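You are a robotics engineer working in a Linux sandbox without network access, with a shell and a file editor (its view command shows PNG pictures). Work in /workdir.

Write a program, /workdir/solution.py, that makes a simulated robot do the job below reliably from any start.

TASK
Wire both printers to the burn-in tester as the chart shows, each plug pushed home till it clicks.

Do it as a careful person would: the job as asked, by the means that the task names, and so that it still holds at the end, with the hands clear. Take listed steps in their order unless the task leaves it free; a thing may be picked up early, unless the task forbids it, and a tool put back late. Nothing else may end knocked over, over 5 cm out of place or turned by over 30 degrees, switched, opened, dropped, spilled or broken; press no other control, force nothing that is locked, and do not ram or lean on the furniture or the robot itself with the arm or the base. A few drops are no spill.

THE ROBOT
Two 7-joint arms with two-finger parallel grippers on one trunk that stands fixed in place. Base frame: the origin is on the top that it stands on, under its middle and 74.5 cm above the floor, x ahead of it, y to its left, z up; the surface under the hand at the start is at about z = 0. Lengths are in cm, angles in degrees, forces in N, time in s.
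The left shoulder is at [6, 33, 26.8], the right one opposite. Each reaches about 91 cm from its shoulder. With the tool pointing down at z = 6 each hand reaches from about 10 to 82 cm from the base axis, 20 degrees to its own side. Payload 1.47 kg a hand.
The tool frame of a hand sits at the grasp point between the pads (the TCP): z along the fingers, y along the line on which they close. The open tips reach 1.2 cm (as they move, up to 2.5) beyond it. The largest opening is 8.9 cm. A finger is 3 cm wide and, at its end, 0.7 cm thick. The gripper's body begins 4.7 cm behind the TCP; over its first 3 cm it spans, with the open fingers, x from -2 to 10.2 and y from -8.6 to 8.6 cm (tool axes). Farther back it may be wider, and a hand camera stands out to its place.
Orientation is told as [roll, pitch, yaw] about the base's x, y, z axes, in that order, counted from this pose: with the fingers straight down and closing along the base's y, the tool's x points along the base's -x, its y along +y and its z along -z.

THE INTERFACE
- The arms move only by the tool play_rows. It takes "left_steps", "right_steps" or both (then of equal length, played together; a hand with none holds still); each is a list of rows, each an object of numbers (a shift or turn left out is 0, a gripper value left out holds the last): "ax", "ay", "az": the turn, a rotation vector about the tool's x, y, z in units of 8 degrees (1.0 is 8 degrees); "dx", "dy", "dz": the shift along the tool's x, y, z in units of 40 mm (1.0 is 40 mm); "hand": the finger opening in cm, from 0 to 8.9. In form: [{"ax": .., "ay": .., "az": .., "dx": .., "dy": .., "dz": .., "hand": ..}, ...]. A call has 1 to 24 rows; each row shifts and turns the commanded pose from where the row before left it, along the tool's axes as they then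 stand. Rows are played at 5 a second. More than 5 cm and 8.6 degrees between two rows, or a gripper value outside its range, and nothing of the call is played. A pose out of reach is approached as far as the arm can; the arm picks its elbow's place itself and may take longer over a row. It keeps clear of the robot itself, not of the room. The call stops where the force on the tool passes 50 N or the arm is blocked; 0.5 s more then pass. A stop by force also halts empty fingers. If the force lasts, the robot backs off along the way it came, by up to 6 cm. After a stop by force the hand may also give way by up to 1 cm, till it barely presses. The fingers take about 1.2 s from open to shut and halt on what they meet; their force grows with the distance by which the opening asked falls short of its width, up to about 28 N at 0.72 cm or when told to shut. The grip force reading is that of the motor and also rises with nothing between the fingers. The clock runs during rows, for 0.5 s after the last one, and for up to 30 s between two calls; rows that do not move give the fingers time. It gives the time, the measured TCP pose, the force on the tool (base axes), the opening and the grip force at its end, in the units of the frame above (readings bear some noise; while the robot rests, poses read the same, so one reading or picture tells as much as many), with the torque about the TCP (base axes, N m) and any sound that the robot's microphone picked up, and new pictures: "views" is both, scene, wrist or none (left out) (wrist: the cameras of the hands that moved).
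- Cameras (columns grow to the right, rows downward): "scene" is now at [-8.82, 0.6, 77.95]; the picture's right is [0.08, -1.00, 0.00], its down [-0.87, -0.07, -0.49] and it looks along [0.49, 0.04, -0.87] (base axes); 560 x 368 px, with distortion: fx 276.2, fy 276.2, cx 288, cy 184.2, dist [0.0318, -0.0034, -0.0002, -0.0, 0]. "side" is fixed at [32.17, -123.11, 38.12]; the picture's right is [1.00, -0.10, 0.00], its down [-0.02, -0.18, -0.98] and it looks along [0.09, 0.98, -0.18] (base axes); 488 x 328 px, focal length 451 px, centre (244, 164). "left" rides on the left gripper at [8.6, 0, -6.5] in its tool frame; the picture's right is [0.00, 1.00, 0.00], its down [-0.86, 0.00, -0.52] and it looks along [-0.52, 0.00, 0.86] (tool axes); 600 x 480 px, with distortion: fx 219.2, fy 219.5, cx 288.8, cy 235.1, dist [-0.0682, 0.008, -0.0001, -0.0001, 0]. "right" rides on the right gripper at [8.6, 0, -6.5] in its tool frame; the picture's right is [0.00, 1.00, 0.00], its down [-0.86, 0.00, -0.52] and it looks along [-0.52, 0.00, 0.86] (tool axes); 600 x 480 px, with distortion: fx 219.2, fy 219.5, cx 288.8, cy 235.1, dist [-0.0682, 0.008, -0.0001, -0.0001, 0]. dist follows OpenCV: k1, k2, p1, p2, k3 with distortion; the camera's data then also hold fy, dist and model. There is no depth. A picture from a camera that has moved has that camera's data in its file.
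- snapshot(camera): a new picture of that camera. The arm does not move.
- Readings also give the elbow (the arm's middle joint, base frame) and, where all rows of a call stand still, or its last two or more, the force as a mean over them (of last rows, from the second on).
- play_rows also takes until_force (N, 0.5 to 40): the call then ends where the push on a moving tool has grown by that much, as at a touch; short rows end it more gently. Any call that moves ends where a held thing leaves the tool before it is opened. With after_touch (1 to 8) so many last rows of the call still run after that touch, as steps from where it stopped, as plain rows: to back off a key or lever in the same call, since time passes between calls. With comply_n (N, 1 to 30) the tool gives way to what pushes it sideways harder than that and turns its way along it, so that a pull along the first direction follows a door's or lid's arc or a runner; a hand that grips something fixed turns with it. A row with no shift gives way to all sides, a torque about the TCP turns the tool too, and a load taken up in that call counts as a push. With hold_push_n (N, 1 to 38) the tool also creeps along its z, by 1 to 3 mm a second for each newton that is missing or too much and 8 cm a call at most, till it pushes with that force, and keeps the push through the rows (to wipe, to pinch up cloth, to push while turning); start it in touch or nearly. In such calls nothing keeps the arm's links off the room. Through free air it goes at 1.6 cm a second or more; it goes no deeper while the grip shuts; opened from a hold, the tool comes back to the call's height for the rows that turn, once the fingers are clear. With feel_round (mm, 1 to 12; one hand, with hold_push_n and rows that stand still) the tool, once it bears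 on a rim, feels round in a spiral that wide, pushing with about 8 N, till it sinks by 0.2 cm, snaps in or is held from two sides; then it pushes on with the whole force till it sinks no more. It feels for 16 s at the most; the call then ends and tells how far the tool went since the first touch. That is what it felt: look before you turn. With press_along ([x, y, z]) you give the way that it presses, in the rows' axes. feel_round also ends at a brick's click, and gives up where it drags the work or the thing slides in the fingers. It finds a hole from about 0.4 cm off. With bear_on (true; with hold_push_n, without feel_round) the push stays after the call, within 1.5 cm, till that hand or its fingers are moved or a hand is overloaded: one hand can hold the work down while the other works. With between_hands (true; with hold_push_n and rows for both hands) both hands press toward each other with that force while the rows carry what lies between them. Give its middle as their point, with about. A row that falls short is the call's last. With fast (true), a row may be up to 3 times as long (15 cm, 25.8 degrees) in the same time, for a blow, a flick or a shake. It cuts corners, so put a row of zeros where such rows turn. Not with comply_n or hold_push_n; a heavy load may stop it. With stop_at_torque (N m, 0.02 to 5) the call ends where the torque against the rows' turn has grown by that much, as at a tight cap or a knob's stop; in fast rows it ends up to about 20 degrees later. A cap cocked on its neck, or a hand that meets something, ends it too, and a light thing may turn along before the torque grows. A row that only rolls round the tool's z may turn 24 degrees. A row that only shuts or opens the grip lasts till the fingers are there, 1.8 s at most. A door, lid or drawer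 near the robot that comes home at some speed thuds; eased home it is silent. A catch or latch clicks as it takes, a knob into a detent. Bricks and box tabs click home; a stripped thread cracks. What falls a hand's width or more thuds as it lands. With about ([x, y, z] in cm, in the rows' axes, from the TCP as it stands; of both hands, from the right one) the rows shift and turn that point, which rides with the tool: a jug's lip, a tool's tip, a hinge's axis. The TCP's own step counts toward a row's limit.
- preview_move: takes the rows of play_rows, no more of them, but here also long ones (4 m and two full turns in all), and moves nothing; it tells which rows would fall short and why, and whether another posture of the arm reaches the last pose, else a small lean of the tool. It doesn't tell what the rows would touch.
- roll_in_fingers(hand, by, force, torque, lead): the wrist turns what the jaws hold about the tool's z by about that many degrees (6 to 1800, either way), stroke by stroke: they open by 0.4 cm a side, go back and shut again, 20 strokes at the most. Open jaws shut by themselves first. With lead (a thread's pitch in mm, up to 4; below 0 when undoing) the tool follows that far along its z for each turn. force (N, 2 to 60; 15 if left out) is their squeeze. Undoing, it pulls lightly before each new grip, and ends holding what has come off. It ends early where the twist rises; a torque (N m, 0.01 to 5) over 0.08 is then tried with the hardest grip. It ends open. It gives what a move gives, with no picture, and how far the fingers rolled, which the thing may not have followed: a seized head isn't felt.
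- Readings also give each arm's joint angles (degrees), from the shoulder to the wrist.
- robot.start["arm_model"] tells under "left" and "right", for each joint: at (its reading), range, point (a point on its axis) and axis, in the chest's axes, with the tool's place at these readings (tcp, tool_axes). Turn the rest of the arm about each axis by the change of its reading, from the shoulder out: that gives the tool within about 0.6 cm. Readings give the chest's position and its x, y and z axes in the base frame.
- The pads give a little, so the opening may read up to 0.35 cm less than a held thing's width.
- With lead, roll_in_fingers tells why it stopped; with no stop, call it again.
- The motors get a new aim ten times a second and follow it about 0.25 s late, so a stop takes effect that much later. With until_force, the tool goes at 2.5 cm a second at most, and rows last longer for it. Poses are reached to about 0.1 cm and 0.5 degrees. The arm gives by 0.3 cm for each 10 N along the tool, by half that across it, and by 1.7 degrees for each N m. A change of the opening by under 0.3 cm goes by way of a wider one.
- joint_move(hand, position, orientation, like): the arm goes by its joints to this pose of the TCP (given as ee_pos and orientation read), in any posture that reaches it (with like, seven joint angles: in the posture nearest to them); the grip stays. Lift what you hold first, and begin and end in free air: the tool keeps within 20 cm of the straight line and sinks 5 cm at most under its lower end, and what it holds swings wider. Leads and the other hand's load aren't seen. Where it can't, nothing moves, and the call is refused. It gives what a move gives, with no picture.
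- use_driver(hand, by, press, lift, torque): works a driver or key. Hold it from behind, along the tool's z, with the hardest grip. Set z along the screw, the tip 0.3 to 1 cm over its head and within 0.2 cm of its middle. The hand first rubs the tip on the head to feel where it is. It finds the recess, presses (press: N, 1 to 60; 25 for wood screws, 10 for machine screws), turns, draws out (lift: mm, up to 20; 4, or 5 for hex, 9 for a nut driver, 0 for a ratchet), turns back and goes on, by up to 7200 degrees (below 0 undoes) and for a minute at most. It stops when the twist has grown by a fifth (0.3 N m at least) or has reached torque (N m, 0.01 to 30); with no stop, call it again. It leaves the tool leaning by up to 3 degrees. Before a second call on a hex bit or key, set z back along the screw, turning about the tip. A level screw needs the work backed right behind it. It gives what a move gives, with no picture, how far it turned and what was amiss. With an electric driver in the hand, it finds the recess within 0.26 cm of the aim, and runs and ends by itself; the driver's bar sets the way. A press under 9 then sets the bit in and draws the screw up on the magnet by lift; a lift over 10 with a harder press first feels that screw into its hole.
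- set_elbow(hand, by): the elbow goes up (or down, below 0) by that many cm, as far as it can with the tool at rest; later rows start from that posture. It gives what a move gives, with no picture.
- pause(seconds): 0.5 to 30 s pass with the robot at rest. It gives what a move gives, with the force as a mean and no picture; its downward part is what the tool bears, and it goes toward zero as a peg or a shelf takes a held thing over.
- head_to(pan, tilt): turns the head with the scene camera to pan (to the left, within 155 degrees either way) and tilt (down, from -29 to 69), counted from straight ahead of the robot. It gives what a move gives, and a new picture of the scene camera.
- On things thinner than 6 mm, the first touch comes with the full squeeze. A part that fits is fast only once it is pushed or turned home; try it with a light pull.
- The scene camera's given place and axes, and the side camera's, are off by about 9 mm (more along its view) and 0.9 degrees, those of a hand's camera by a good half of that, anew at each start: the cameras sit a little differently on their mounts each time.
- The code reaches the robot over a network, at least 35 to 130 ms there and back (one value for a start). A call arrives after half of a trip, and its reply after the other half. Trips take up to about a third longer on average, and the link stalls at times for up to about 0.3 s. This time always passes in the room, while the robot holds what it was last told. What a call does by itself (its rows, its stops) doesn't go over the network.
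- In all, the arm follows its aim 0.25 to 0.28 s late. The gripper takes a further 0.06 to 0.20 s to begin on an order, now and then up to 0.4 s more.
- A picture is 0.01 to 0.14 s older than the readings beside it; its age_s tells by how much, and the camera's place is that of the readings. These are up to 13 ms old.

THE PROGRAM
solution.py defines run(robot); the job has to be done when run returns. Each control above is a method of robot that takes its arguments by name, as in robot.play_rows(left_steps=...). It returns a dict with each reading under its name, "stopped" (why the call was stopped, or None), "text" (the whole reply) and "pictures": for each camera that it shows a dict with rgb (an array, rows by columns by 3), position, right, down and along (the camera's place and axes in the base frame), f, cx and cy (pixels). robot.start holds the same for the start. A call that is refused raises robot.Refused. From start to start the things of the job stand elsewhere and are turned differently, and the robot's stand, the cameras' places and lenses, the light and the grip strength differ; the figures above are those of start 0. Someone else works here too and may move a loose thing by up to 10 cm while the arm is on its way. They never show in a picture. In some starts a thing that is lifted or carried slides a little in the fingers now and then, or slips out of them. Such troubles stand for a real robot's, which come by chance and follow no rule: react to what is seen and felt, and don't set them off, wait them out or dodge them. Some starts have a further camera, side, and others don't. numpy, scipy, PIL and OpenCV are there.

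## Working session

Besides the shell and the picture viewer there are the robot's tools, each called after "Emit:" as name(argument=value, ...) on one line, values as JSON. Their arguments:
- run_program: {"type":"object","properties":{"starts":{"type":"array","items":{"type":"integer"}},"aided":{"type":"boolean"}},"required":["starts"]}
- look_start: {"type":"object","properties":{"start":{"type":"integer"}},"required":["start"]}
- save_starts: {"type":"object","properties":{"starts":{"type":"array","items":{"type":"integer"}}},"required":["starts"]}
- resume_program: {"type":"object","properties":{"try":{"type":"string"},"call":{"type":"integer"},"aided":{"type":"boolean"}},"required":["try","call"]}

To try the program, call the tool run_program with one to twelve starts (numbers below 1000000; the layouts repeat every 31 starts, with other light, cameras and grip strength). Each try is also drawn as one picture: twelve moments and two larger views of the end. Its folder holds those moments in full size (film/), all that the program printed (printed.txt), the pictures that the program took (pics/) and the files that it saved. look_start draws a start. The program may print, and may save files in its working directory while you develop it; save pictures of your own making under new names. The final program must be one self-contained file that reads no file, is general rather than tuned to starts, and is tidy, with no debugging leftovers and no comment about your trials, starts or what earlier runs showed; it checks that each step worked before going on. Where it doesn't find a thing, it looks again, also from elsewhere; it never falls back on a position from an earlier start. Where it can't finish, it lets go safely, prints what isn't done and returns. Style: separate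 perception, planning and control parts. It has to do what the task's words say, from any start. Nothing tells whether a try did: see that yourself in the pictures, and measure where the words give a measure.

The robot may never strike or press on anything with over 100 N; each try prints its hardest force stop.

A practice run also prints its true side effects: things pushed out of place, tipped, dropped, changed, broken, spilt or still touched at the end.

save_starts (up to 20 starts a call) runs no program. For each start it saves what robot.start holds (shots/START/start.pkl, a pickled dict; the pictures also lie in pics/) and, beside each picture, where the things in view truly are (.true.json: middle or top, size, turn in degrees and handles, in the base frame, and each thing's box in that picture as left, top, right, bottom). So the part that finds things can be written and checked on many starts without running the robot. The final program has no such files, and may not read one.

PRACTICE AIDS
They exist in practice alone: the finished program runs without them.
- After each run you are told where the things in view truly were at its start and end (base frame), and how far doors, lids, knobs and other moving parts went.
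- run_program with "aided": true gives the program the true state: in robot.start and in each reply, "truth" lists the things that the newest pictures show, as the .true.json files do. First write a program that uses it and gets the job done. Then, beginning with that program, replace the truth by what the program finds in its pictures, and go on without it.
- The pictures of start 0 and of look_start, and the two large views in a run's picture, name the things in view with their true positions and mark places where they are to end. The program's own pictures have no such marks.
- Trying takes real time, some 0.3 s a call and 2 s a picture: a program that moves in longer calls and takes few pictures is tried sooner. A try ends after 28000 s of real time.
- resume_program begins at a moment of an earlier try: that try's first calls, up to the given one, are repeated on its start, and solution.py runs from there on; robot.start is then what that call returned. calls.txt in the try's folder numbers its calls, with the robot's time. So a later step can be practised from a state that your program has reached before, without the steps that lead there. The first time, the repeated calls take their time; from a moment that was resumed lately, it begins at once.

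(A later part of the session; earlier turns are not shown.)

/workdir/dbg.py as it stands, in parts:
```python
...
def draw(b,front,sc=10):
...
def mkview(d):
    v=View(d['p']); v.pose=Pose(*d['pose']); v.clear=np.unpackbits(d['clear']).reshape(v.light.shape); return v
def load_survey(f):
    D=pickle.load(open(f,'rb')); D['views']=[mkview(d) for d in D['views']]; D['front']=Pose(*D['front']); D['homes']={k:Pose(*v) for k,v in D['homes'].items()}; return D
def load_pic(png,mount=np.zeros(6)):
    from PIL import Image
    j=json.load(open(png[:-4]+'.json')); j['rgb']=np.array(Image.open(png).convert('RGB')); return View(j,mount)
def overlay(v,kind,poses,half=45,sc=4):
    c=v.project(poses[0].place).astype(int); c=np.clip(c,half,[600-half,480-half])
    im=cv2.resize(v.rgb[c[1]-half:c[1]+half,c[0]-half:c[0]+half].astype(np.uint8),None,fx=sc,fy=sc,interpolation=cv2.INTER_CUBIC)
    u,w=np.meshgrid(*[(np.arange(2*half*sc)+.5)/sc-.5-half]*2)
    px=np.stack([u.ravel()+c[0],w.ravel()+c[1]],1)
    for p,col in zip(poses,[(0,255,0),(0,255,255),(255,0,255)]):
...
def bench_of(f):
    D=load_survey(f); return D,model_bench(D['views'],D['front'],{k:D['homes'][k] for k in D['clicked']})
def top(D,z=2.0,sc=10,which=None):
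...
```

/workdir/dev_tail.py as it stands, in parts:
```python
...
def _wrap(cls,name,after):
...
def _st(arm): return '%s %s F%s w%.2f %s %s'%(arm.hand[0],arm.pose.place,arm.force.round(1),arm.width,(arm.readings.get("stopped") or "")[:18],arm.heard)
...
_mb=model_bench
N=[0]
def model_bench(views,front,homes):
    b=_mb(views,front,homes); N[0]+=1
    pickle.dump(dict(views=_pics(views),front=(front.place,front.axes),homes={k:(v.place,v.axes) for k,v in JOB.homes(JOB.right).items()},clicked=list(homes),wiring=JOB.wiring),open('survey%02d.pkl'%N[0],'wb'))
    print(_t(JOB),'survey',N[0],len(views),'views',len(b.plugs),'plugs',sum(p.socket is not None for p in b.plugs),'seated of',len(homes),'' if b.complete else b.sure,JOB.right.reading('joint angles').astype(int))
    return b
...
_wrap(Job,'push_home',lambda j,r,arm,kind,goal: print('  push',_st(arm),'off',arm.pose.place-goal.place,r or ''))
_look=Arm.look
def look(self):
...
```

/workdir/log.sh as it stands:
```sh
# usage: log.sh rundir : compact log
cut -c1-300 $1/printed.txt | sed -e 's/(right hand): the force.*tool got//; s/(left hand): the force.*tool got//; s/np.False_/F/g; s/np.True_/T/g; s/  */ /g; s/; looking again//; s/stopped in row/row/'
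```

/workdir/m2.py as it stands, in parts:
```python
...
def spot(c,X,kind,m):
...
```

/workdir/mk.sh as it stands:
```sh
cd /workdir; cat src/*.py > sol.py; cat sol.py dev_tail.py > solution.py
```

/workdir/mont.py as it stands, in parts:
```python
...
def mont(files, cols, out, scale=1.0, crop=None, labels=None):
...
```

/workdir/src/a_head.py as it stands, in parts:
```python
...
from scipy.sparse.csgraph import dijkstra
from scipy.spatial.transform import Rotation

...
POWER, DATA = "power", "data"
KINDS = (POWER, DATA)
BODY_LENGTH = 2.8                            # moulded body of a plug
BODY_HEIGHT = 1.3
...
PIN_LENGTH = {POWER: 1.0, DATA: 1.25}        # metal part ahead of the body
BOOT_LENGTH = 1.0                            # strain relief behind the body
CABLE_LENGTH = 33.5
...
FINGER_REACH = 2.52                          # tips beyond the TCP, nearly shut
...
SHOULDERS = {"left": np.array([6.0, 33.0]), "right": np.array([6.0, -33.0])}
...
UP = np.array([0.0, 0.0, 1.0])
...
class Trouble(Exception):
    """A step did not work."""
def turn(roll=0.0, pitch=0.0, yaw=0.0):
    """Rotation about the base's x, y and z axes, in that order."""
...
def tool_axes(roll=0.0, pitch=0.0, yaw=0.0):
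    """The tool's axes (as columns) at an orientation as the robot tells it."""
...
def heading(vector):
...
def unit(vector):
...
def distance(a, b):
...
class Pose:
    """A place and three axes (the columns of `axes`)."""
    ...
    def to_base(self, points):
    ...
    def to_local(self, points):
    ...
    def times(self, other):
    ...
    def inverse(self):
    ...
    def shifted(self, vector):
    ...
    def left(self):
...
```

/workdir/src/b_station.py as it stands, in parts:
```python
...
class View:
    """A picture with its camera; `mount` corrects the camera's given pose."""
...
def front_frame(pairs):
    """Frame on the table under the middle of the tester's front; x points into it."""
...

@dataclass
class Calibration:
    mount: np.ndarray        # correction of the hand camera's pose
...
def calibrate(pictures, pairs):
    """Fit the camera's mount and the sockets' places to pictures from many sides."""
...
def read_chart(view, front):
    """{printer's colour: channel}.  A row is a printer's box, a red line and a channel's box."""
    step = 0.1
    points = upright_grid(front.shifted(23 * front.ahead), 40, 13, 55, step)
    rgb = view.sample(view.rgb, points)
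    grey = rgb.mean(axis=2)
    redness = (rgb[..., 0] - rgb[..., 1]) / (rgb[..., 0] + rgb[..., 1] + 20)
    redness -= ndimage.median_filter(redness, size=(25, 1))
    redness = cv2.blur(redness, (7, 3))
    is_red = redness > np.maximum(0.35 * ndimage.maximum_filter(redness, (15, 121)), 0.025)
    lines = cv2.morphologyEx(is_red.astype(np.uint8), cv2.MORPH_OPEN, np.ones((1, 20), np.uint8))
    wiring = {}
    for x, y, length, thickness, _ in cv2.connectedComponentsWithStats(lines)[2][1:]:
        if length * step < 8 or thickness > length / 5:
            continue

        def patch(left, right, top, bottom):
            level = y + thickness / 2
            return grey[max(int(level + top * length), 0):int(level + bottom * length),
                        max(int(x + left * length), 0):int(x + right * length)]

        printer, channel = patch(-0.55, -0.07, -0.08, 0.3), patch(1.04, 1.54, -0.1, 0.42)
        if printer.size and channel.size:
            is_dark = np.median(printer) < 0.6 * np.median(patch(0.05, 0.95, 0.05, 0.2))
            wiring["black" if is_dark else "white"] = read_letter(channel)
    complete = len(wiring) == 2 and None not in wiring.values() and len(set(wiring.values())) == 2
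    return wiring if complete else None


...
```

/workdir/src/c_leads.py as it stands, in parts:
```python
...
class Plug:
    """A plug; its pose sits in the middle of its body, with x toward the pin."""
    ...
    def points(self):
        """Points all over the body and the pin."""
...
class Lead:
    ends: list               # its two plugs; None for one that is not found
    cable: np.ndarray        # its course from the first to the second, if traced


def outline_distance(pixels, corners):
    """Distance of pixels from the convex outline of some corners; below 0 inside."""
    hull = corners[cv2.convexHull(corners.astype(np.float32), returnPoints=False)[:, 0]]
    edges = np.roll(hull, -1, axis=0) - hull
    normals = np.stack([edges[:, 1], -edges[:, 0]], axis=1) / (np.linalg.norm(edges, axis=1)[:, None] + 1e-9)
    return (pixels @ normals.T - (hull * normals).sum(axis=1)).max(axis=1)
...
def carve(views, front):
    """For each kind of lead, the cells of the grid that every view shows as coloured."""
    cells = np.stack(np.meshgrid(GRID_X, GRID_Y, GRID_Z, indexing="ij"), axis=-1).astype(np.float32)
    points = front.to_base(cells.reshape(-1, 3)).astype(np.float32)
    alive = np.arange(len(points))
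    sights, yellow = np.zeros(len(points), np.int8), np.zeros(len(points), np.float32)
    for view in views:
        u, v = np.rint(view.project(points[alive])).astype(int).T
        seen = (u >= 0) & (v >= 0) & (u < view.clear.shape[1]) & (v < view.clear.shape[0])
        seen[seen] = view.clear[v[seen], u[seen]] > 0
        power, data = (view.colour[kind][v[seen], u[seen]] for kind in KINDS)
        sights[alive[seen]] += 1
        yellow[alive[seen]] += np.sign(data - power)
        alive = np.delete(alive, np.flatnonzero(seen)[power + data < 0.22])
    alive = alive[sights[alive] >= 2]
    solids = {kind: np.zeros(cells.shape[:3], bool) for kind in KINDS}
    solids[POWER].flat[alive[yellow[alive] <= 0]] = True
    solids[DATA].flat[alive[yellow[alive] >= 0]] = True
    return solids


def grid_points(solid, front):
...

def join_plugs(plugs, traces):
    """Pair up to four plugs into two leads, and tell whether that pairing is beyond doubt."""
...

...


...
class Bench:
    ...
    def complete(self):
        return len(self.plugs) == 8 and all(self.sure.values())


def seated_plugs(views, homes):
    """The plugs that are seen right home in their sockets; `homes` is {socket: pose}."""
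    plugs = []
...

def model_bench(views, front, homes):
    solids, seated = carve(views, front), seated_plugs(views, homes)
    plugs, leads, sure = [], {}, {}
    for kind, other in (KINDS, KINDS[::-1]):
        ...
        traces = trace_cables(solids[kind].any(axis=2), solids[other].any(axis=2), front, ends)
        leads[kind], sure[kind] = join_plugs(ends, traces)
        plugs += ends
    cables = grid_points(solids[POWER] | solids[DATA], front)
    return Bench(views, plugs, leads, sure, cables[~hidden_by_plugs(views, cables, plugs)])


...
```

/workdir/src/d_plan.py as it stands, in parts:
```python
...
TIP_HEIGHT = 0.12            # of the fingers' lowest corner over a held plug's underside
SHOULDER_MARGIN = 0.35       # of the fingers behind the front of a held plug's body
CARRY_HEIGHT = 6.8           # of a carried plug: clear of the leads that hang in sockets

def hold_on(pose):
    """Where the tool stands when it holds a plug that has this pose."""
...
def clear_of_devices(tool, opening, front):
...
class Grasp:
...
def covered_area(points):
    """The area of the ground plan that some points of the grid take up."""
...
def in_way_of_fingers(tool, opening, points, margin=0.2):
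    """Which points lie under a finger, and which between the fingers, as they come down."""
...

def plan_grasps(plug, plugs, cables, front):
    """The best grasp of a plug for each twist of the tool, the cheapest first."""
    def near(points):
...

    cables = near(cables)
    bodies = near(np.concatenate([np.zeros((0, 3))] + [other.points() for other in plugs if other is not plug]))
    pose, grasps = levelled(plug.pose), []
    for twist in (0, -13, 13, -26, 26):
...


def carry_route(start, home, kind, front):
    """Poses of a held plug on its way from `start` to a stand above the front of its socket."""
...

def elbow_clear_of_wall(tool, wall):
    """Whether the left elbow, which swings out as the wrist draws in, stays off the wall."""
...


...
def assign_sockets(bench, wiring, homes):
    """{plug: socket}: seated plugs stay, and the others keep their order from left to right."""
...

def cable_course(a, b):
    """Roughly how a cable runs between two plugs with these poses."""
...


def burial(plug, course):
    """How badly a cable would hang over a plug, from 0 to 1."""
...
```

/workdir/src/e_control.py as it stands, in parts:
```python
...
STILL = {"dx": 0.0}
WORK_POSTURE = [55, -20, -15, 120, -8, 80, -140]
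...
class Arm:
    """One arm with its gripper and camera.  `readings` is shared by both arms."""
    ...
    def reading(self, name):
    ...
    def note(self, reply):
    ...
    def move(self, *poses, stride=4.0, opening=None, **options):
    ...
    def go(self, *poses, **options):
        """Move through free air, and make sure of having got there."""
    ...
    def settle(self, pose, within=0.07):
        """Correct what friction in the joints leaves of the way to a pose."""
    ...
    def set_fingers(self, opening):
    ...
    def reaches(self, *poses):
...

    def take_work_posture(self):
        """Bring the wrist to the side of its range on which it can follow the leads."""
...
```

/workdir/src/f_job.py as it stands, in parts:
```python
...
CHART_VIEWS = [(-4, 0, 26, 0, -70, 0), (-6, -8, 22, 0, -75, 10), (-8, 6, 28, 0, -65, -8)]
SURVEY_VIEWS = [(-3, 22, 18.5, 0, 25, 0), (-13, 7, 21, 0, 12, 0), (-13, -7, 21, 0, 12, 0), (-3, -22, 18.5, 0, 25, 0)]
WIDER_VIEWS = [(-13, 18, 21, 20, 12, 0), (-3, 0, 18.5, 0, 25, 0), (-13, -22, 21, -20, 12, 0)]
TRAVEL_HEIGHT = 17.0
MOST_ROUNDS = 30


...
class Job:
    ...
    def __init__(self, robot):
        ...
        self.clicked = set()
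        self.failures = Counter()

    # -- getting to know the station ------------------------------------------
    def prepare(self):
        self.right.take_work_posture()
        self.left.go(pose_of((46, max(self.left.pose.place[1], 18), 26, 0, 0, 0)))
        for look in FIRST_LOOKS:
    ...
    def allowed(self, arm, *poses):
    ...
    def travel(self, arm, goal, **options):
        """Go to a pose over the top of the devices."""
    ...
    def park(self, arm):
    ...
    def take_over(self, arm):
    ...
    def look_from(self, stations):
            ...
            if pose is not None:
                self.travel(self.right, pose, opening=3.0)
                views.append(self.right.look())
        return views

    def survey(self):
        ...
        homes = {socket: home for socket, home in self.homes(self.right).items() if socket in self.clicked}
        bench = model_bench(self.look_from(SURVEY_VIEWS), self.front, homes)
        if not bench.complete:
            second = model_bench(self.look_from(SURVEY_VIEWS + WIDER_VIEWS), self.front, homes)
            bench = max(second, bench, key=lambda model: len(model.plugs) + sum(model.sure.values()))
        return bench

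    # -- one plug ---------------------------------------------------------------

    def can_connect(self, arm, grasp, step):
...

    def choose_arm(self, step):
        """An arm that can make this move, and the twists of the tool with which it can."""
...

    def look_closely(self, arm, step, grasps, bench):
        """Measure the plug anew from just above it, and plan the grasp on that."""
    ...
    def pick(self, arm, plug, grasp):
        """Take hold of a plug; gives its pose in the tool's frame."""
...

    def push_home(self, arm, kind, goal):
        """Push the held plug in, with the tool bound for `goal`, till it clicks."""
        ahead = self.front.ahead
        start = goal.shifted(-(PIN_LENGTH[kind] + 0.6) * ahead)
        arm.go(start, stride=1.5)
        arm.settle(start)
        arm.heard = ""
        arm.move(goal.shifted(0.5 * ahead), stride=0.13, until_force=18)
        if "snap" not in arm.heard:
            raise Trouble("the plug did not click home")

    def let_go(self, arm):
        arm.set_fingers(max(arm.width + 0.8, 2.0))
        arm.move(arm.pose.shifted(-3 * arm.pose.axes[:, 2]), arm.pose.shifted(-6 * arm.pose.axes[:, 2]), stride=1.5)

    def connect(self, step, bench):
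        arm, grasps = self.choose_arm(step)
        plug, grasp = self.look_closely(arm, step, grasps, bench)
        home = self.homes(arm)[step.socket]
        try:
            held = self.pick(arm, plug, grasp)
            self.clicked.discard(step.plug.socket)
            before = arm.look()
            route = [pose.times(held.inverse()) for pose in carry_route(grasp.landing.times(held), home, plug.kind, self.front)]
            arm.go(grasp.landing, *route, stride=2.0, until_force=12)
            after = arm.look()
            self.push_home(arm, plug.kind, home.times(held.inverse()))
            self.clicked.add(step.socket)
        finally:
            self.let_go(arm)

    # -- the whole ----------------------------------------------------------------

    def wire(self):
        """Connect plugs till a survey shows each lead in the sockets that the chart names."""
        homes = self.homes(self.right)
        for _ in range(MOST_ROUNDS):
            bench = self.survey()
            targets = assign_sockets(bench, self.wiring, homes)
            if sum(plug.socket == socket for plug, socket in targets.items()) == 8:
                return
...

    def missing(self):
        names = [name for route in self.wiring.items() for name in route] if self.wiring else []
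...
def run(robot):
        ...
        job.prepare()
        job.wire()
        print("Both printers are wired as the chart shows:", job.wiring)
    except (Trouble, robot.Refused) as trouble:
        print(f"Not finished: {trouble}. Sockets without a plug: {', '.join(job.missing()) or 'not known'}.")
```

View /workdir/v/a.png

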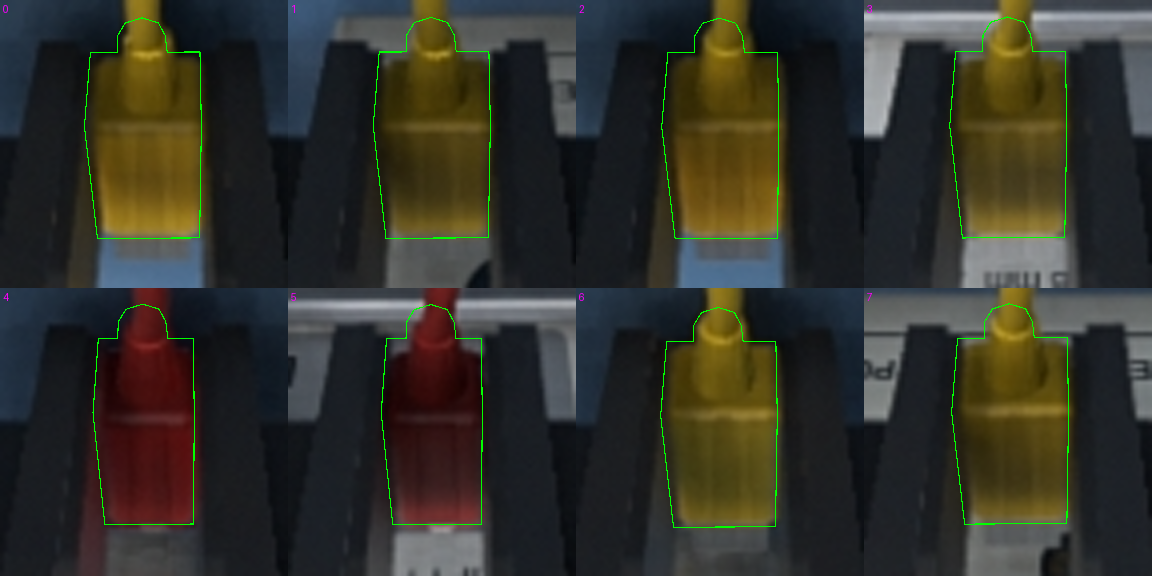

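View /workdir/v/b.png

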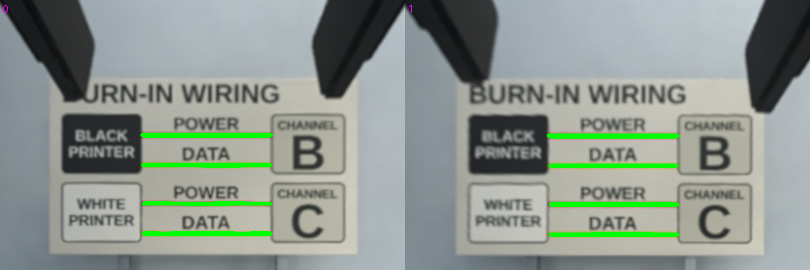

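```bash
cd /workdir; python3 - <<'E'
def edit(p,*pairs):
    s=open(p).read()
    for a,b in pairs:
        assert s.count(a)==1,(p,a,s.count(a))
        s=s.replace(a,b)
    open(p,'w').write(s)
def between(p,a,b,new):
    s=open(p).read(); i=s.index(a); j=s.index(b,i) if b else len(s)
    open(p,'w').write(s[:i]+new+s[j:])
open('ed.py','w').write('''def edit(p,*pairs):
    s=open(p).read()
    for a,b in pairs:
        assert s.count(a)==1,(p,a,s.count(a))
        s=s.replace(a,b)
    open(p,'w').write(s)
def between(p,a,b,new):
    s=open(p).read(); i=s.index(a); j=s.index(b,i) if b else len(s)
    open(p,'w').write(s[:i]+new+s[j:])
''')
edit('src/b_station.py',('''    redness = (rgb[..., 0] - rgb[..., 1]) / (rgb[..., 0] + rgb[..., 1] + 20)
    redness -=''','''    red, green, blue = np.moveaxis(rgb, 2, 0)
    redness = (red - green - 0.5 * (green - blue)) / (red + green + 20)
    redness -='''))
edit('src/c_leads.py',
('''    """For each kind of lead, the cells of the grid that every view shows as coloured."""''',
 '''    """For each kind of lead, the cells of the grid that every view shows as coloured,
    and the cells on whose colour the views agree."""'''),
('''    solids[DATA].flat[alive[yellow[alive] >= 0]] = True
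    return solids
''','''    solids[DATA].flat[alive[yellow[alive] >= 0]] = True
    return solids, (solids[POWER] | solids[DATA]) & (np.abs(yellow) >= 2).reshape(cells.shape[:3])
'''),
('''def model_bench(views, front, homes):
    solids, seated = carve(views, front), seated_plugs(views, homes)
''','''def model_bench(views, front, homes, known):
    """`homes` tells where plugs should be seated, `known` how the leads were last seen."""
    solids, agreed = carve(views, front)
    seated = seated_plugs(views, homes)
'''),
("join_plugs(ends, traces)\n","join_plugs(ends, traces, known.get(kind))\n"),
("grid_points(solids[POWER] | solids[DATA], front)","grid_points(agreed, front)"),
('''    cable: np.ndarray        # its course from the first to the second, if traced
''','''    cable: np.ndarray        # its course from the first to the second, if traced

    def course_from(self, plug):
        return self.cable if plug is self.ends[0] or self.cable is None else self.cable[::-1]

    def mate(self, plug):
        return self.ends[1] if plug is self.ends[0] else self.ends[0]
'''),
('''        return len(self.plugs) == 8 and all(self.sure.values())
''','''        return len(self.plugs) == 8 and all(self.sure.values())

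    def lead_of(self, plug):
        return next(lead for lead in self.leads[plug.kind] if plug in lead.ends)
'''))
between('src/c_leads.py','def join_plugs','@dataclass\nclass Bench','''def shift_since(known, ends):
    """How far the ends of two leads would have moved since they were known; seated ones count more."""
    before = known[0].ends + known[1].ends
    orders = [first + second for one, other in itertools.permutations(ends)
              for first in (one, one[::-1]) for second in (other, other[::-1])]
    return min(sum((3.0 if old.socket else 0.5) * min(distance(old.pose.place, new.pose.place), 12.0)
                   for old, new in zip(before, order) if old and new) for order in orders)


def join_plugs(plugs, traces, known):
    """Pair up to four plugs into two leads, and tell whether that pairing is beyond doubt."""
    def ends_of(pairing):
        return [[plugs[i] if i < len(plugs) else None for i in pair] for pair in pairing]

    def cost(pairing):
        traced = sum(min(traces[pair][0], 40.0) if pair in traces else 40.0 for pair in pairing)
        return traced + (shift_since(known, ends_of(pairing)) if known else 0.0)

    best, second, _ = sorted([((0, 1), (2, 3)), ((0, 2), (1, 3)), ((0, 3), (1, 2))], key=cost)
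    leads = [Lead(ends, traces[pair][1] if pair in traces else None) for pair, ends in zip(best, ends_of(best))]
    return leads, bool(cost(second) - cost(best) > 4.0)


''')
edit('src/d_plan.py',
('''    bodies = near(np.concatenate([np.zeros((0, 3))] + [other.points() for other in plugs if other is not plug]))
''','''    bodies = near(bodies_beside(plug, plugs))
'''),
('''def plan_grasps(''','''def bodies_beside(plug, plugs):
    return np.concatenate([np.zeros((0, 3))] + [other.points() for other in plugs if other is not plug])


def plan_grasps('''),
('''def elbow_clear_of_wall(''','''def burial(place, points):
    """How badly things at these points, the higher the worse, would crowd a plug: 0 to 1."""
    apart = np.linalg.norm(points[:, :2] - place[:2], axis=1)
    return float(np.max(np.clip((points[:, 2] - 0.8) / 2, 0.15, 1) * np.exp(-(apart / 3.0) ** 2), initial=0.0))


def foreign_points(plug, bench):
    """Points of the other leads' cables, and of all other plugs."""
    cables, own = bench.cables, bench.lead_of(plug).cable
    if own is not None:
        cables = cables[cdist(cables[:, :2], own[:, :2]).min(axis=1) > 0.65]
    return cables, bodies_beside(plug, bench.plugs)


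def free_spot(plug, bench, near, front):
    """A pose on the table, not far from a place, at which a plug can be picked up again."""
    cables, bodies = foreign_points(plug, bench)
    crowd = np.r_[cables, bodies + 3 * UP]
    mate = bench.lead_of(plug).mate(plug)
    spots = [front.to_base([depth, front.to_local(near)[1] + side, BODY_HEIGHT / 2])
             for depth in np.arange(-17.0, -6.0) for side in np.arange(-10.0, 11.0)]
    return Pose(min(spots, key=lambda spot: burial(spot, crowd) + 0.015 * distance(spot, near)
                    + (max(distance(spot, mate.tail) - 0.7 * CABLE_LENGTH, 0) if mate else 0)), front.axes)


@dataclass
class Drag:
    """The fingers pinch a cable at `tool` and draw it, with its plug, to `goal`."""
    tool: Pose
    goal: Pose
    cost: float


def plan_drags(plug, bench, front):
    """Ways to draw a plug out into the open by its cable, the most promising first."""
    lead = bench.lead_of(plug)
    course, mate = lead.course_from(plug), lead.mate(plug)
    if course is None:
        return []
    cables, bodies = foreign_points(plug, bench)
    solid, crowd = np.r_[cables, bodies], np.r_[cables, bodies + 3 * UP]
    arcs = np.r_[0, np.cumsum(np.linalg.norm(np.diff(course, axis=0), axis=1))]
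    drags = []
    for i in range(3, min(np.searchsorted(arcs, 18.0), len(course) - 3), 2):
        heights = bench.cables[np.linalg.norm(bench.cables[:, :2] - course[i, :2], axis=1) < 0.5, 2]
        if not len(heights):
            continue
        yaw = (heading(course[i - 2] - course[i + 2]) + 115) % 180 - 115
        tips = max(np.percentile(heights, 30) - 0.6, TIP_HEIGHT)
        tool = Pose(np.r_[course[i, :2], tips + FINGER_REACH], tool_axes(yaw=yaw))
        if not clear_of_devices(tool, CABLE_OPENING, front):
            continue
        hindered = covered_area(solid[np.logical_or(*in_way_of_fingers(tool, CABLE_OPENING, solid, 0.35))])
        hindered += 0.5 * np.ptp(heights) * (np.ptp(heights) > 1.0)
        for way, length in itertools.product((0, -40, 40, -80, 80), (4.0, 7.0, 10.0)):
            goal = tool.shifted(-length * turn(yaw=way) @ front.ahead + 0.5 * UP)
            taut = mate and mate.socket and distance(goal.place, mate.tail) > CABLE_LENGTH - arcs[i] - 2
            if taut or goal.place[0] < 14:
                continue
            back = (plug.pose.place - goal.place) * [1, 1, 0]
            trailing = min(distance(course[i], plug.pose.place) + 0.5, np.linalg.norm(back))
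            end = goal.place + trailing * unit(back)
            caught = max(burial(tool.place + part * (goal.place - tool.place), crowd) for part in (0.3, 0.6, 1.0))
            cost = (2 * hindered + 2 * burial(end, crowd) + caught + 0.2 * max(front.to_local(end)[0] + 9, 0)
                    + 0.5 * max(3 - distance(end[:2], plug.pose.place[:2]), 0)
                    + 0.004 * abs(heading(back)) + 0.02 * arcs[i] + 0.01 * length)
            drags.append(Drag(tool, goal, cost))
    return sorted(drags, key=lambda drag: drag.cost)


def elbow_clear_of_wall('''),
("CARRY_HEIGHT = 6.8 ","CABLE_OPENING = 1.8          # of the fingers as they come down round a cable\nCARRY_HEIGHT = 6.8 "))
between('src/d_plan.py','def cable_course',None,'''def lead_course(a, b):
    """Roughly how a lead runs from one plug to the other when they have these poses."""
    t = np.linspace(0, 1, 30)[:, None]
    tails = [pose.to_base([-BODY_LENGTH / 2 - BOOT_LENGTH, 0, 0]) for pose in (a, b)]
    for pull in np.arange(1.0, 30.0):
        course = ((1 - t) ** 3 * tails[0] + 3 * t * (1 - t) ** 2 * (tails[0] - pull * a.ahead)
                  + t ** 3 * tails[1] + 3 * t ** 2 * (1 - t) * (tails[1] - pull * b.ahead))
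        if np.linalg.norm(np.diff(course, axis=0), axis=1).sum() > CABLE_LENGTH:
            break
    return np.r_[[a.place], course - 2.0 * np.sin(np.pi * t) ** 2 * UP, [b.place]]


def crosses(one, other):
    """Whether two lines of points cross, seen from above."""
    def parts(line, points):
        way, offset = np.diff(line[:, :2], axis=0)[:, None], points[None, :, :2] - line[:-1, None, :2]
        side = way[..., 0] * offset[..., 1] > way[..., 1] * offset[..., 0]
        return side[:, :-1] != side[:, 1:]

    return bool(np.any(parts(one, other) & parts(other, one).T))


def outlook(bench, targets, homes):
    """For each plug still to be moved, the least trouble that lies ahead if it goes first:
    plugs that come to lie under hanging leads, and leads that get hooked round each other."""
    todo = [plug for plug, socket in targets.items() if plug.socket != socket]
    leads = [tuple(lead.ends) for pair in bench.leads.values() for lead in pair if None not in lead.ends]

    @lru_cache(maxsize=None)
    def course(ends, moved):
        return lead_course(*[homes[targets[end]] if end in moved else end.pose for end in ends])

    @lru_cache(maxsize=None)
    def trouble(plug, own, own_moved, ends, moved):
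        """What one lead does to the move of a plug: (burial, hooking)."""
        line = course(ends, moved)
        if plug in ends:
            return burial(plug.pose.place, line[:12] if plug is ends[1] else line[-12:]), 0.0
        way = np.array([plug.pose.place, homes[targets[plug]].to_base([-4, 0, 0])])
        hooked = own and (moved or any(end.socket for end in ends)) and crosses(line, way) and crosses(line, course(own, own_moved))
        return burial(plug.pose.place, line), 0.5 * bool(hooked)

    def troubles(plug, moved):
        own = next((ends for ends in leads if plug in ends), ())
        return np.sum([(0.0, 0.0)] + [trouble(plug, own, moved.intersection(own), ends, moved.intersection(ends))
                                      for ends in leads], axis=0)

    @lru_cache(maxsize=None)
    def rest(moved):
        return min((troubles(plug, moved).sum() + rest(moved | {plug}) for plug in todo if plug not in moved), default=0.0)

    return {plug: troubles(plug, frozenset())[1] + rest(frozenset([plug])) for plug in todo}


@dataclass
class Step:
    plug: Plug
    socket: tuple
    grasps: list
    cost: float

    @property
    def hindrance(self):
        return self.grasps[0].cost if self.grasps else np.inf


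def plan_steps(bench, targets, homes, front, failures):
    """The moves that could come next, the most promising first."""
    taken = {plug.socket for plug in bench.plugs}
    steps = []
    for plug, ahead in outlook(bench, targets, homes).items():
        step = Step(plug, targets[plug], plan_grasps(plug, bench.plugs, bench.cables, front), ahead)
        is_first = all(other.socket is None for other in bench.plugs if other.kind == plug.kind)
        step.cost += min(step.hindrance, 1.2) + 0.6 * failures[step.socket]
        step.cost += 0.0 if bench.sure[plug.kind] or is_first else 5.0
        if step.socket not in taken and (plug.socket is None or bench.sure[plug.kind]):
            steps.append(step)
    return sorted(steps, key=lambda step: step.cost)


''')
edit('src/a_head.py',("from scipy.spatial.transform","from scipy.spatial.distance import cdist\nfrom scipy.spatial.transform"))
between('src/e_control.py','    def take_work_posture',None,'''    def straighten(self):
        """Keep the elbow up, and the wrist on the side of its range that suits the leads.
        The hand must be well above everything."""
        joints = self.reading("joint angles")
        pose, orientation = self.pose, self.reading("orientation")
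        if joints[6] > 60:
            like, pose, orientation = WORK_POSTURE, pose.shifted(4 * UP), np.zeros(3)
        elif abs(joints[2]) > 30 and joints[1] > -10:
            like = [joints[0] + joints[2], joints[1], 0, joints[3], 0, joints[5], joints[6]]
        else:
            return
        try:
            self.note(self.robot.joint_move(hand=self.hand, position=pose.place.tolist(),
                                            orientation=orientation.tolist(), like=list(map(float, like))))
        except self.robot.Refused:
            self.note(self.robot.set_elbow(hand=self.hand, by=10))


''')
edit('src/f_job.py',
("SURVEY_VIEWS = [(-3, 22, 18.5, 0, 25, 0), (-13, 7, 21, 0, 12, 0), (-13, -7, 21, 0, 12, 0), (-3, -22, 18.5, 0, 25, 0)]\nWIDER_VIEWS = [(-13, 18, 21, 20, 12, 0), (-3, 0, 18.5, 0, 25, 0), (-13, -22, 21, -20, 12, 0)]",
 "SURVEY_VIEWS = [(-4, 23, 19, 18, 17, 0), (-13, 7, 21, 0, 12, 0), (-13, -7, 21, 0, 12, 0), (-3, -22, 19, 0, 25, 0)]\nWIDER_VIEWS = [(-13, 18, 21, 20, 12, 0), (-3, 0, 19, 0, 25, 0), (-13, -23, 21, -20, 12, 0)]"),
("TRAVEL_HEIGHT = 17.0\n","TRAVEL_HEIGHT = 17.0\nEASY_REACH = 63.0            # from a shoulder; farther out the arm pushes askew\n"),
("        self.right.take_work_posture()\n","        self.right.straighten()\n        self.left.straighten()\n"),
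("        self.failures = Counter()\n","        self.known = {}\n        self.failures, self.missed = Counter(), Counter()\n"),
('''                self.travel(self.right, pose, opening=3.0)
                views.append(self.right.look())
''','''                self.travel(self.right, pose, opening=3.0)
                views.append(self.right.look())
                self.right.straighten()
'''),
("self.look_from(SURVEY_VIEWS), self.front, homes)","self.look_from(SURVEY_VIEWS), self.front, homes, self.known)"),
("self.look_from(SURVEY_VIEWS + WIDER_VIEWS), self.front, homes)","self.look_from(SURVEY_VIEWS + WIDER_VIEWS), self.front, homes, self.known)"),
('''sum(model.sure.values()))
        return bench
''','''sum(model.sure.values()))
        self.known.update({kind: bench.leads[kind] for kind in KINDS if bench.sure[kind]})
        return bench
'''))
between('src/f_job.py','    def choose_arm','    def look_closely','''    def arms_for(self, *tools):
        """The arms that may go to these poses, the one that has it easier first."""
        if not all(elbow_clear_of_wall(tool, self.wall) for tool in tools):
            return [self.right]
        far = max(distance(tool.place[:2], SHOULDERS["right"]) for tool in tools) > EASY_REACH
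        return [self.left, self.right] if far else [self.right, self.left]

    def choose_arm(self, step):
        """An arm that can make this move, and the grasps with which it can."""
        arms = self.arms_for(step.grasps[0].tool, hold_on(self.homes(self.right)[step.socket]))
        for slack, arm in itertools.product((0.2, 1.0), arms):
            self.take_over(arm)
            grasps = [grasp for grasp in step.grasps
                      if grasp.cost <= step.hindrance + slack and self.can_connect(arm, grasp, step)]
            if grasps:
                if arm.calibration is None:
                    self.calibrate(arm, self.right.calibration.pairs)
                return arm, grasps
        raise Trouble("neither arm reaches the plug and its socket")

''')
between('src/f_job.py','    def push_home','    def missing','''    def push_home(self, arm, kind, goal):
        """Push the held plug in till it clicks; the tool is then at about `goal`."""
        ahead = self.front.ahead
        start = goal.shifted(-(PIN_LENGTH[kind] + 0.5) * ahead)
        arm.go(start, stride=1.5, until_force=12)
        for _ in range(2):
            arm.settle(start)
            arm.heard = ""
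            arm.move(goal.shifted(0.9 * ahead), stride=0.15, until_force=18)
            if "snap" not in arm.heard:
                arm.play([STILL] * 3, hold_push_n=25, feel_round=5, press_along=(ahead @ arm.pose.axes).tolist())
            if "snap" in arm.heard:
                return
            arm.go(start, stride=0.4, until_force=35)
        raise Trouble("the plug did not click home")

    def put_down(self, arm, held, spot):
        lying = spot.times(held.inverse()).shifted(0.1 * UP)
        over = lying.shifted((CARRY_HEIGHT - BODY_HEIGHT / 2) * UP)
        lifted = arm.pose.shifted((over.place[2] - arm.pose.place[2]) * UP)
        if arm.reaches(lifted, over, lying) and arm.move(lifted, over, stride=2.0, until_force=12):
            arm.move(lying, stride=0.5, until_force=6)

    def let_go(self, arm):
        arm.set_fingers(max(arm.width + 0.8, 2.0))
        arm.move(arm.pose.shifted(-6 * arm.pose.axes[:, 2]), stride=1.5, until_force=15)

    def connect(self, step, bench):
        """Pick a plug up and push it home in its socket."""
        self.missed[step.socket] += 1
        arm, grasps = self.choose_arm(step)
        plug, grasp = self.look_closely(arm, step, grasps, bench)
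        home, held = self.homes(arm)[step.socket], None
        try:
            held = self.pick(arm, plug, grasp)
            self.missed[step.socket] = 0
            self.clicked.discard(step.plug.socket)
            before = arm.look()
            route = [pose.times(held.inverse()) for pose in carry_route(grasp.landing.times(held), home, plug.kind, self.front)]
            arm.go(grasp.landing, route[0], stride=1.0, until_force=35 if plug.pose.place[2] > 3 else 15)
            arm.go(*route[1:], stride=2.0, until_force=12)
            after = arm.look()
            self.push_home(arm, plug.kind, home.times(held.inverse()))
            self.clicked.add(step.socket)
            step.plug.pose, step.plug.socket = home, step.socket
        except Trouble:
            if held and arm.width > 0.2:
                self.put_down(arm, held, free_spot(step.plug, bench, arm.pose.place, self.front))
            raise
        finally:
            self.let_go(arm)

    def draw_out(self, step, bench):
        """Draw a plug that is hard to grip into the open by its cable; tells whether it was tried."""
        for drag in plan_drags(step.plug, bench, self.front)[:12]:
            over, arm = drag.tool.shifted(6 * UP), self.arms_for(drag.tool, drag.goal)[0]
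            self.take_over(arm)
            if self.allowed(arm, over, drag.tool, drag.goal):
                break
        else:
            return False
        self.missed[step.socket] = 0
        self.travel(arm, over, opening=CABLE_OPENING)
        try:
            arm.settle(over, within=0.12)
            if not arm.move(drag.tool, stride=0.5, until_force=8):
                raise Trouble("the fingers met something on their way to the cable")
            arm.set_fingers(0)
            arm.move(drag.tool.shifted(0.5 * UP), drag.goal, stride=0.5, until_force=10)
        finally:
            self.let_go(arm)
        return True

    # -- the whole ----------------------------------------------------------------

    def advance(self, step, bench):
        """Connect a plug, or first make it easier to grip."""
        hard = step.hindrance + 0.6 * self.missed[step.socket] > 1.0 and step.plug.socket is None
        if hard and (self.drags[step.socket] < 3 or not step.grasps):
            self.drags[step.socket] += 1
            if self.draw_out(step, bench):
                return
        if not step.grasps:
            raise Trouble("there is no room for the fingers at the plug")
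        self.connect(step, bench)

    def wire(self):
        """Connect plugs till a survey shows each lead in the sockets that the chart names."""
        homes = self.homes(self.right)
        for _ in range(MOST_ROUNDS):
            bench = self.survey()
            targets = assign_sockets(bench, self.wiring, homes)
            if sum(plug.socket == socket for plug, socket in targets.items()) == 8:
                return
            steps = plan_steps(bench, targets, homes, self.front, self.failures)
            if not steps:
                raise Trouble("the plugs that are left cannot be found")
            try:
                self.advance(steps[0], bench)
            except Trouble as trouble:
                self.failures[steps[0].socket] += 1
                print(f"{' '.join(steps[0].socket)}: {trouble}; looking again")
        raise Trouble("too many attempts failed")

''')
edit('src/f_job.py',("        self.failures, self.missed = Counter(), Counter()\n","        self.failures, self.missed, self.drags = Counter(), Counter(), Counter()\n"),
('''        job.wire()
''','''        job.wire()
        job.park(job.working)
'''))
edit('dev_tail.py',("def model_bench(views,front,homes):\n    b=_mb(views,front,homes)","def model_bench(views,front,homes,known):\n    b=_mb(views,front,homes,known)"),
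("clicked=list(homes),","clicked=list(homes),known={k:[[e and (e.pose.place,e.socket) for e in l.ends] for l in v] for k,v in known.items()},"),
("_look=Arm.look","""_wrap(Job,'draw_out',lambda j,r,step,b: print('  DRAG',step.socket,j.front.to_local(step.plug.pose.place),'hind %.2f'%step.hindrance,r))
_wrap(Job,'put_down',lambda j,r,arm,*a: print('  PUT',_st(arm)))
_play=Arm.play
def play(self,rows,**k):
    r=_play(self,rows,**k); s=self.readings.get('stopped') or ''
    if 'feel_round' in k: print('  FEEL',_st(self),s[:260],self.readings['text'][:300])
    elif s and 'as much as was asked' not in s: print('  STOP',_st(self),s[:200])
    if self.reading('elbow')[2]<38: print('  ELBOW',self.reading('elbow'),self.reading('joint angles'))
    return r
Arm.play=play
_str=Arm.straighten
def straighten(self):
    a=self.reading('joint angles'); _str(self); b=self.reading('joint angles')
    if abs(a-b).max()>1: print('  straighten',self.hand,a.astype(int),b.astype(int))
Arm.straighten=straighten
_look=Arm.look"""),
("    return v\nArm.look=look","""    return v
Arm.look=look
import builtins
_out=open('log.txt','w')
def print(*a): builtins.print(*a,file=_out,flush=True)
_run=run
def run(robot):
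    try: _run(robot)
    finally:
        L=open('log.txt').read().splitlines()
        builtins.print('surveys',N[0],'troubles',sum('looking again' in l for l in L),'feel',sum('FEEL' in l for l in L),'drags',sum('DRAG' in l for l in L),L[-1][:200])"""))
edit('dbg.py',("{k:D['homes'][k] for k in D['clicked']})","{k:D['homes'][k] for k in D['clicked']},{k:[Lead([e and Plug(k,Pose(e[0],np.eye(3)),e[1]) for e in l],None) for l in v] for k,v in D.get('known',{}).items()})"))
edit('log.sh',("printed.txt","log.txt"))
E
sh mk.sh; cat > t6.py <<'E'
from dbg import *
import sys,time
ims=[]
for a in sys.argv[1:]:
    r,n=a.split(':'); D,b=bench_of(glob.glob('runs/'+r+'/survey%02d.pkl'%int(n))[0]); f=D['front']
    t=time.time(); T=assign_sockets(b,D['wiring'],D['homes']); st=plan_steps(b,T,D['homes'],f,Counter()); print(a,b.sure,len(b.plugs),'%.1f s'%(time.time()-t))
    im=draw(b,f)
    def px(p): l=f.to_local(p); return (int((48-l[1])*10),int((1-l[0])*10))
    for s in st:
        print('  ',s.socket,f.to_local(s.plug.pose.place),'%.2f %.2f'%(s.cost,s.hindrance))
        if s.hindrance>.6:
            t=time.time(); d=plan_drags(s.plug,b,f)
            if d: d=d[0]; print('      drag',f.to_local(d.tool.place),f.to_local(d.goal.place),'%.2f %.1f s'%(d.cost,time.time()-t)); cv2.arrowedLine(im,px(d.tool.place),px(d.goal.place),(255,255,255),1)
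    ims.append(im[:320,100:860])
mont(ims,2,'v/a.png',scale=.8)
E
python3 t6.py 011_start0:1 011_start0:11 011_start15:1 011_start15:7; python3 - <<'E'
from dbg import *
for d in sorted(glob.glob('runs/009*')):
    D=pickle.load(open(d+'/D.pkl','rb')); c=D['c']; front=front_frame(c.pairs); print(read_chart(View(D['chart']),front),end=' ')
d='runs/011_start0/'; D=load_survey(d+'survey01.pkl')
for i in (39,42,46): print(read_chart(load_pic(d+'pics/%03d_right.png'%i),D['front']))
E
```

```text
011_start0:1 {'power': True, 'data': True} 8 0.6 s
   ('white', 'power') [ -8.5  -11.45   0.65] 0.42 0.00
   ('C', 'power') [-12.8   -0.68   0.66] 0.59 0.15
   ('C', 'data') [ -5.7  -21.92   0.63] 0.60 0.00
   ('black', 'power') [-19.53  19.46   0.62] 0.83 0.00
   ('B', 'data') [-8.01  5.11  0.67] 1.07 0.00
   ('white', 'data') [ -8.5  -33.2    0.59] 1.07 0.00
   ('black', 'data') [-11.04  16.31   0.65] 1.09 0.00
   ('B', 'power') [-14.83   9.17   0.64] 1.46 0.00
011_start0:11 {'power': True, 'data': True} 8 0.1 s
   ('black', 'data') [-1.73 19.14  4.22] 1.04 0.00
   ('C', 'data') [ -5.74 -21.86   0.66] 1.27 2.14
      drag [-16.8  -18.8    2.64] [-24.46 -25.23   3.14] 0.60 0.1 s
011_start15:1 {'power': True, 'data': True} 8 0.5 s
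   ('C', 'data') [-10.78 -11.3    0.6 ] 0.16 0.00
   ('black', 'power') [-12.1   21.7    0.59] 0.16 0.00
   ('white', 'data') [ -9.47 -22.86   0.55] 0.16 0.00
   ('white', 'power') [-3.53 -2.58  0.62] 0.23 0.00
   ('C', 'power') [-4.33  8.99  0.61] 0.51 0.00
   ('black', 'data') [-4.27 12.69  0.59] 0.85 0.00
   ('B', 'data') [-3.58  1.08  0.62] 1.51 0.00
   ('B', 'power') [-11.79   9.15   0.73] 2.01 0.31
011_start15:7 {'power': False, 'data': True} 8 0.2 s
   ('C', 'data') [-2.81 -9.34  0.66] 1.02 0.00
   ('black', 'data') [-4.28 12.65  0.65] 1.21 0.00
   ('black', 'power') [-11.55  21.03   0.6 ] 6.03 0.00
   ('C', 'power') [-4.24  8.02  0.63] 6.52 0.33
{'black': 'B', 'white': 'C'} {'black': 'B', 'white': 'C'} {'black': 'B', 'white': 'C'} {'black': 'B', 'white': 'C'} {'black': 'B', 'white': 'C'} {'black': 'B', 'white': 'C'} {'black': 'B', 'white': 'C'}
{'black': 'B', 'white': 'C'}
{'black': 'B', 'white': 'C'}
```

Emit:
run_program(starts=[36,51,52,55])

```text
start 36: the program ran to its end; ended at 402 s after 294 calls; force stops 0; side effects: none; picture: runs/012_start36/film.png
truly, at the start (base frame, cm): red power lead middle [27.6, 27.0, 0.3]; red power plug middle [36.6, 34.4, 0.7], turned -81.0 degrees; red power plug middle [38.5, 22.9, 0.7], turned -81.0 degrees; yellow data lead middle [30.3, 3.6, 0.3]; yellow data plug middle [41.1, 8.3, 0.7], turned -89.0 degrees; yellow data plug middle [39.9, -3.2, 0.7], turned -102.0 degrees; red power lead middle [31.3, 7.5, 0.4]; red power plug middle [41.2, 13.6, 0.7], turned -88.0 degrees; red power plug middle [41.4, 2.0, 0.7], turned -88.0 degrees; yellow data lead middle [28.3, -18.4, 0.3]; yellow data plug middle [39.3, -14.6, 0.7], turned -101.0 degrees; yellow data plug middle [37.2,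 -26.0, 0.7], turned -100.0 degrees; white receipt printer middle [52.3, -18.5, 6.2], turned -90.0 degrees; black receipt printer middle [52.3, 24.5, 6.2], turned -90.0 degrees
truly, at the end (base frame, cm): red power lead middle [27.6, 27.0, 0.3]; red power plug middle [36.6, 34.4, 0.7], turned -81.0 degrees; red power plug middle [38.5, 22.9, 0.7], turned -81.0 degrees; yellow data lead middle [31.7, 4.6, 1.3]; yellow data plug middle [41.1, 8.2, 0.7], turned -91.0 degrees; yellow data plug middle [42.6, 1.4, 4.2], turned -90.0 degrees; red power lead middle [34.0, -5.0, 2.6]; red power plug middle [40.6, 10.8, 1.0], turned -34.0 degrees; red power plug middle [42.4, -16.1, 4.2], turned -90.0 degrees; yellow data lead middle [32.9, -13.4, 2.1]; yellow data plug middle [42.5, -5.8, 4.2], turned -89.0 degrees; yellow data plug middle [42.6, -20.9, 4.2], turned -90.0 degrees; black receipt printer middle [52.3, 24.5, 6.2], turned -90.0 degrees; white receipt printer middle [52.3, -18.5, 6.2], turned -90.0 degrees
surveys 6 troubles 2 feel 2 drags 0 Not finished: the left arm was held up: None. Sockets without a plug: black power, black data, B power, C power.

start 51: the program ran to its end; ended at 601 s after 388 calls; force stops 0; side effects: none; picture: runs/012_start51/film.png
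truly, at the start (base frame, cm): red power lead middle [18.6, 20.5, 0.3]; red power plug middle [27.5, 27.9, 0.7], turned -80.0 degrees; red power plug middle [29.5, 16.4, 0.7], turned -80.0 degrees; yellow data lead middle [19.2, -8.1, 0.4]; yellow data plug middle [26.4, -0.1, 0.7], turned -74.0 degrees; yellow data plug middle [31.5, -9.7, 0.7], turned -72.0 degrees; red power lead middle [22.8, -10.4, 0.3]; red power plug middle [32.4, -4.0, 0.7], turned -85.0 degrees; red power plug middle [33.2, -15.6, 0.7], turned -86.0 degrees; yellow data lead middle [12.1, -15.8, 0.4]; yellow data plug middle [22.2, -9.4, 0.7], turned -84.0 degrees; yellow data plug middle [22.5, -21.0, 0.7], turned -87.0 degrees; black receipt printer middle [47.3, 19.5, 6.2], turned -90.0 degrees; white receipt printer middle [47.3, -23.5, 6.2], turned -90.0 degrees
truly, at the end (base frame, cm): red power lead middle [28.7, 10.7, 2.2]; red power plug middle [37.2, 21.8, 4.2], turned -88.0 degrees; red power plug middle [37.4, -0.4, 4.2], turned -91.0 degrees; yellow data lead middle [28.5, 6.3, 2.2]; yellow data plug middle [37.6, 17.0, 4.2], turned -89.0 degrees; yellow data plug middle [37.6, -3.6, 4.2], turned -90.0 degrees; red power lead middle [27.8, -14.2, 2.1]; red power plug middle [37.4, -7.6, 4.2], turned -90.0 degrees; red power plug middle [37.4, -21.1, 4.2], turned -90.0 degrees; yellow data lead middle [27.8, -18.5, 2.3]; yellow data plug middle [37.5, -10.8, 4.2], turned -90.0 degrees; yellow data plug middle [37.6, -25.9, 4.2], turned -90.0 degrees; black receipt printer middle [47.3, 19.5, 6.2], turned -90.0 degrees; white receipt printer middle [47.3, -23.5, 6.2], turned -90.0 degrees; yellow parts bin middle [60.8, -82.0, 3.8], turned -90.0 degrees
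surveys 12 troubles 1 feel 0 drags 3 Both printers are wired as the chart shows: {'black': 'B', 'white': 'C'}

start 52: the program ran to its end; ended at 1232 s after 743 calls; force stops 0; side effects: none; picture: runs/012_start52/film.png
truly, at the start (base frame, cm): red power lead middle [26.9, 12.3, 0.3]; red power plug middle [36.3, 19.0, 0.7], turned -84.0 degrees; red power plug middle [37.5, 7.5, 0.7], turned -84.0 degrees; yellow data lead middle [24.6, -5.4, 0.3]; yellow data plug middle [34.0, 1.7, 0.7], turned -83.0 degrees; yellow data plug middle [35.5, -9.9, 0.7], turned -83.0 degrees; red power lead middle [29.2, -22.6, 0.3]; red power plug middle [39.4, -16.8, 0.7], turned -89.0 degrees; red power plug middle [39.1, -28.4, 0.7], turned -91.0 degrees; yellow data lead middle [28.2, -26.8, 0.4]; yellow data plug middle [39.6, -23.9, 0.7], turned -105.0 degrees; yellow data plug middle [36.6, -35.1, 0.7], turned -105.0 degrees; black receipt printer middle [52.3, 9.5, 6.2], turned -90.0 degrees; white receipt printer middle [52.3, -33.5, 6.2], turned -90.0 degrees
truly, at the end (base frame, cm): red power lead middle [33.6, 0.9, 3.0]; red power plug middle [42.3, 11.9, 4.2], turned -89.0 degrees; red power plug middle [42.3, -10.4, 4.3], turned -90.0 degrees; yellow data lead middle [33.8, -3.3, 2.0]; yellow data plug middle [42.6, 7.1, 4.2], turned -90.0 degrees; yellow data plug middle [42.5, -13.6, 4.3], turned -90.0 degrees; red power lead middle [32.8, -24.3, 2.1]; red power plug middle [42.4, -17.6, 4.2], turned -90.0 degrees; red power plug middle [42.4, -31.1, 4.2], turned -90.0 degrees; yellow data lead middle [32.8, -28.4, 2.3]; yellow data plug middle [42.6, -20.8, 4.2], turned -90.0 degrees; yellow data plug middle [42.6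, -35.8, 4.2], turned -90.0 degrees; black receipt printer middle [52.3, 9.5, 6.2], turned -90.0 degrees; white receipt printer middle [52.3, -33.5, 6.2], turned -90.0 degrees
surveys 27 troubles 5 feel 2 drags 5 Both printers are wired as the chart shows: {'black': 'B', 'white': 'C'}

start 55: the program ran to its end; ended at 301 s after 222 calls; force stops 0; side effects: none; picture: runs/012_start55/film.png
truly, at the start (base frame, cm): red power lead middle [17.0, 13.4, 0.3]; red power plug middle [28.6, 13.3, 0.7], turned -121.0 degrees; red power plug middle [22.7, 3.3, 0.7], turned -121.0 degrees; yellow data lead middle [10.6, -9.0, 0.4]; yellow data plug middle [21.2, -3.9, 0.7], turned -94.0 degrees; yellow data plug middle [20.4, -15.6, 0.7], turned -94.0 degrees; red power lead middle [14.4, -17.9, 0.3]; red power plug middle [24.1, -11.6, 0.7], turned -87.0 degrees; red power plug middle [24.7, -23.1, 0.7], turned -87.0 degrees; yellow data lead middle [21.0, -37.8, 0.3]; yellow data plug middle [29.2, -29.4, 0.7], turned -74.0 degrees; yellow data plug middle [32.4, -40.5, 0.7], turned -74.0 degrees; black receipt printer middle [42.3, 14.5, 6.2], turned -90.0 degrees; white receipt printer middle [42.3, -28.5, 6.2], turned -90.0 degrees
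truly, at the end (base frame, cm): red power lead middle [23.8, 5.8, 2.4]; red power plug middle [32.4, 17.0, 4.2], turned -90.0 degrees; red power plug middle [32.4, -5.4, 4.2], turned -90.0 degrees; yellow data lead middle [20.4, 2.8, 1.5]; yellow data plug middle [32.6, 12.2, 4.2], turned -90.0 degrees; yellow data plug middle [21.3, -14.4, 0.8], turned -163.0 degrees; red power lead middle [14.4, -17.9, 0.3]; red power plug middle [24.1, -11.5, 0.7], turned -87.0 degrees; red power plug middle [24.7, -23.1, 0.7], turned -87.0 degrees; yellow data lead middle [23.9, -26.0, 1.4]; yellow data plug middle [32.5, -15.8, 4.3], turned -90.0 degrees; yellow data plug middle [32.7, -39.4, 0.7], turned -126.0 degrees; black receipt printer middle [42.3, 14.5, 6.2], turned -90.0 degrees; white receipt printer middle [42.3, -28.5, 6.2], turned -90.0 degrees; yellow parts bin middle [55.8, -87.0, 3.8], turned -90.0 degrees
surveys 5 troubles 1 feel 1 drags 0 Not finished: the left arm was held up: stopped in row 8 (left hand): the arm was blocked (forearm on something outside); the commanded pose is now the measured one. Sockets without a plug: B data, wh
```

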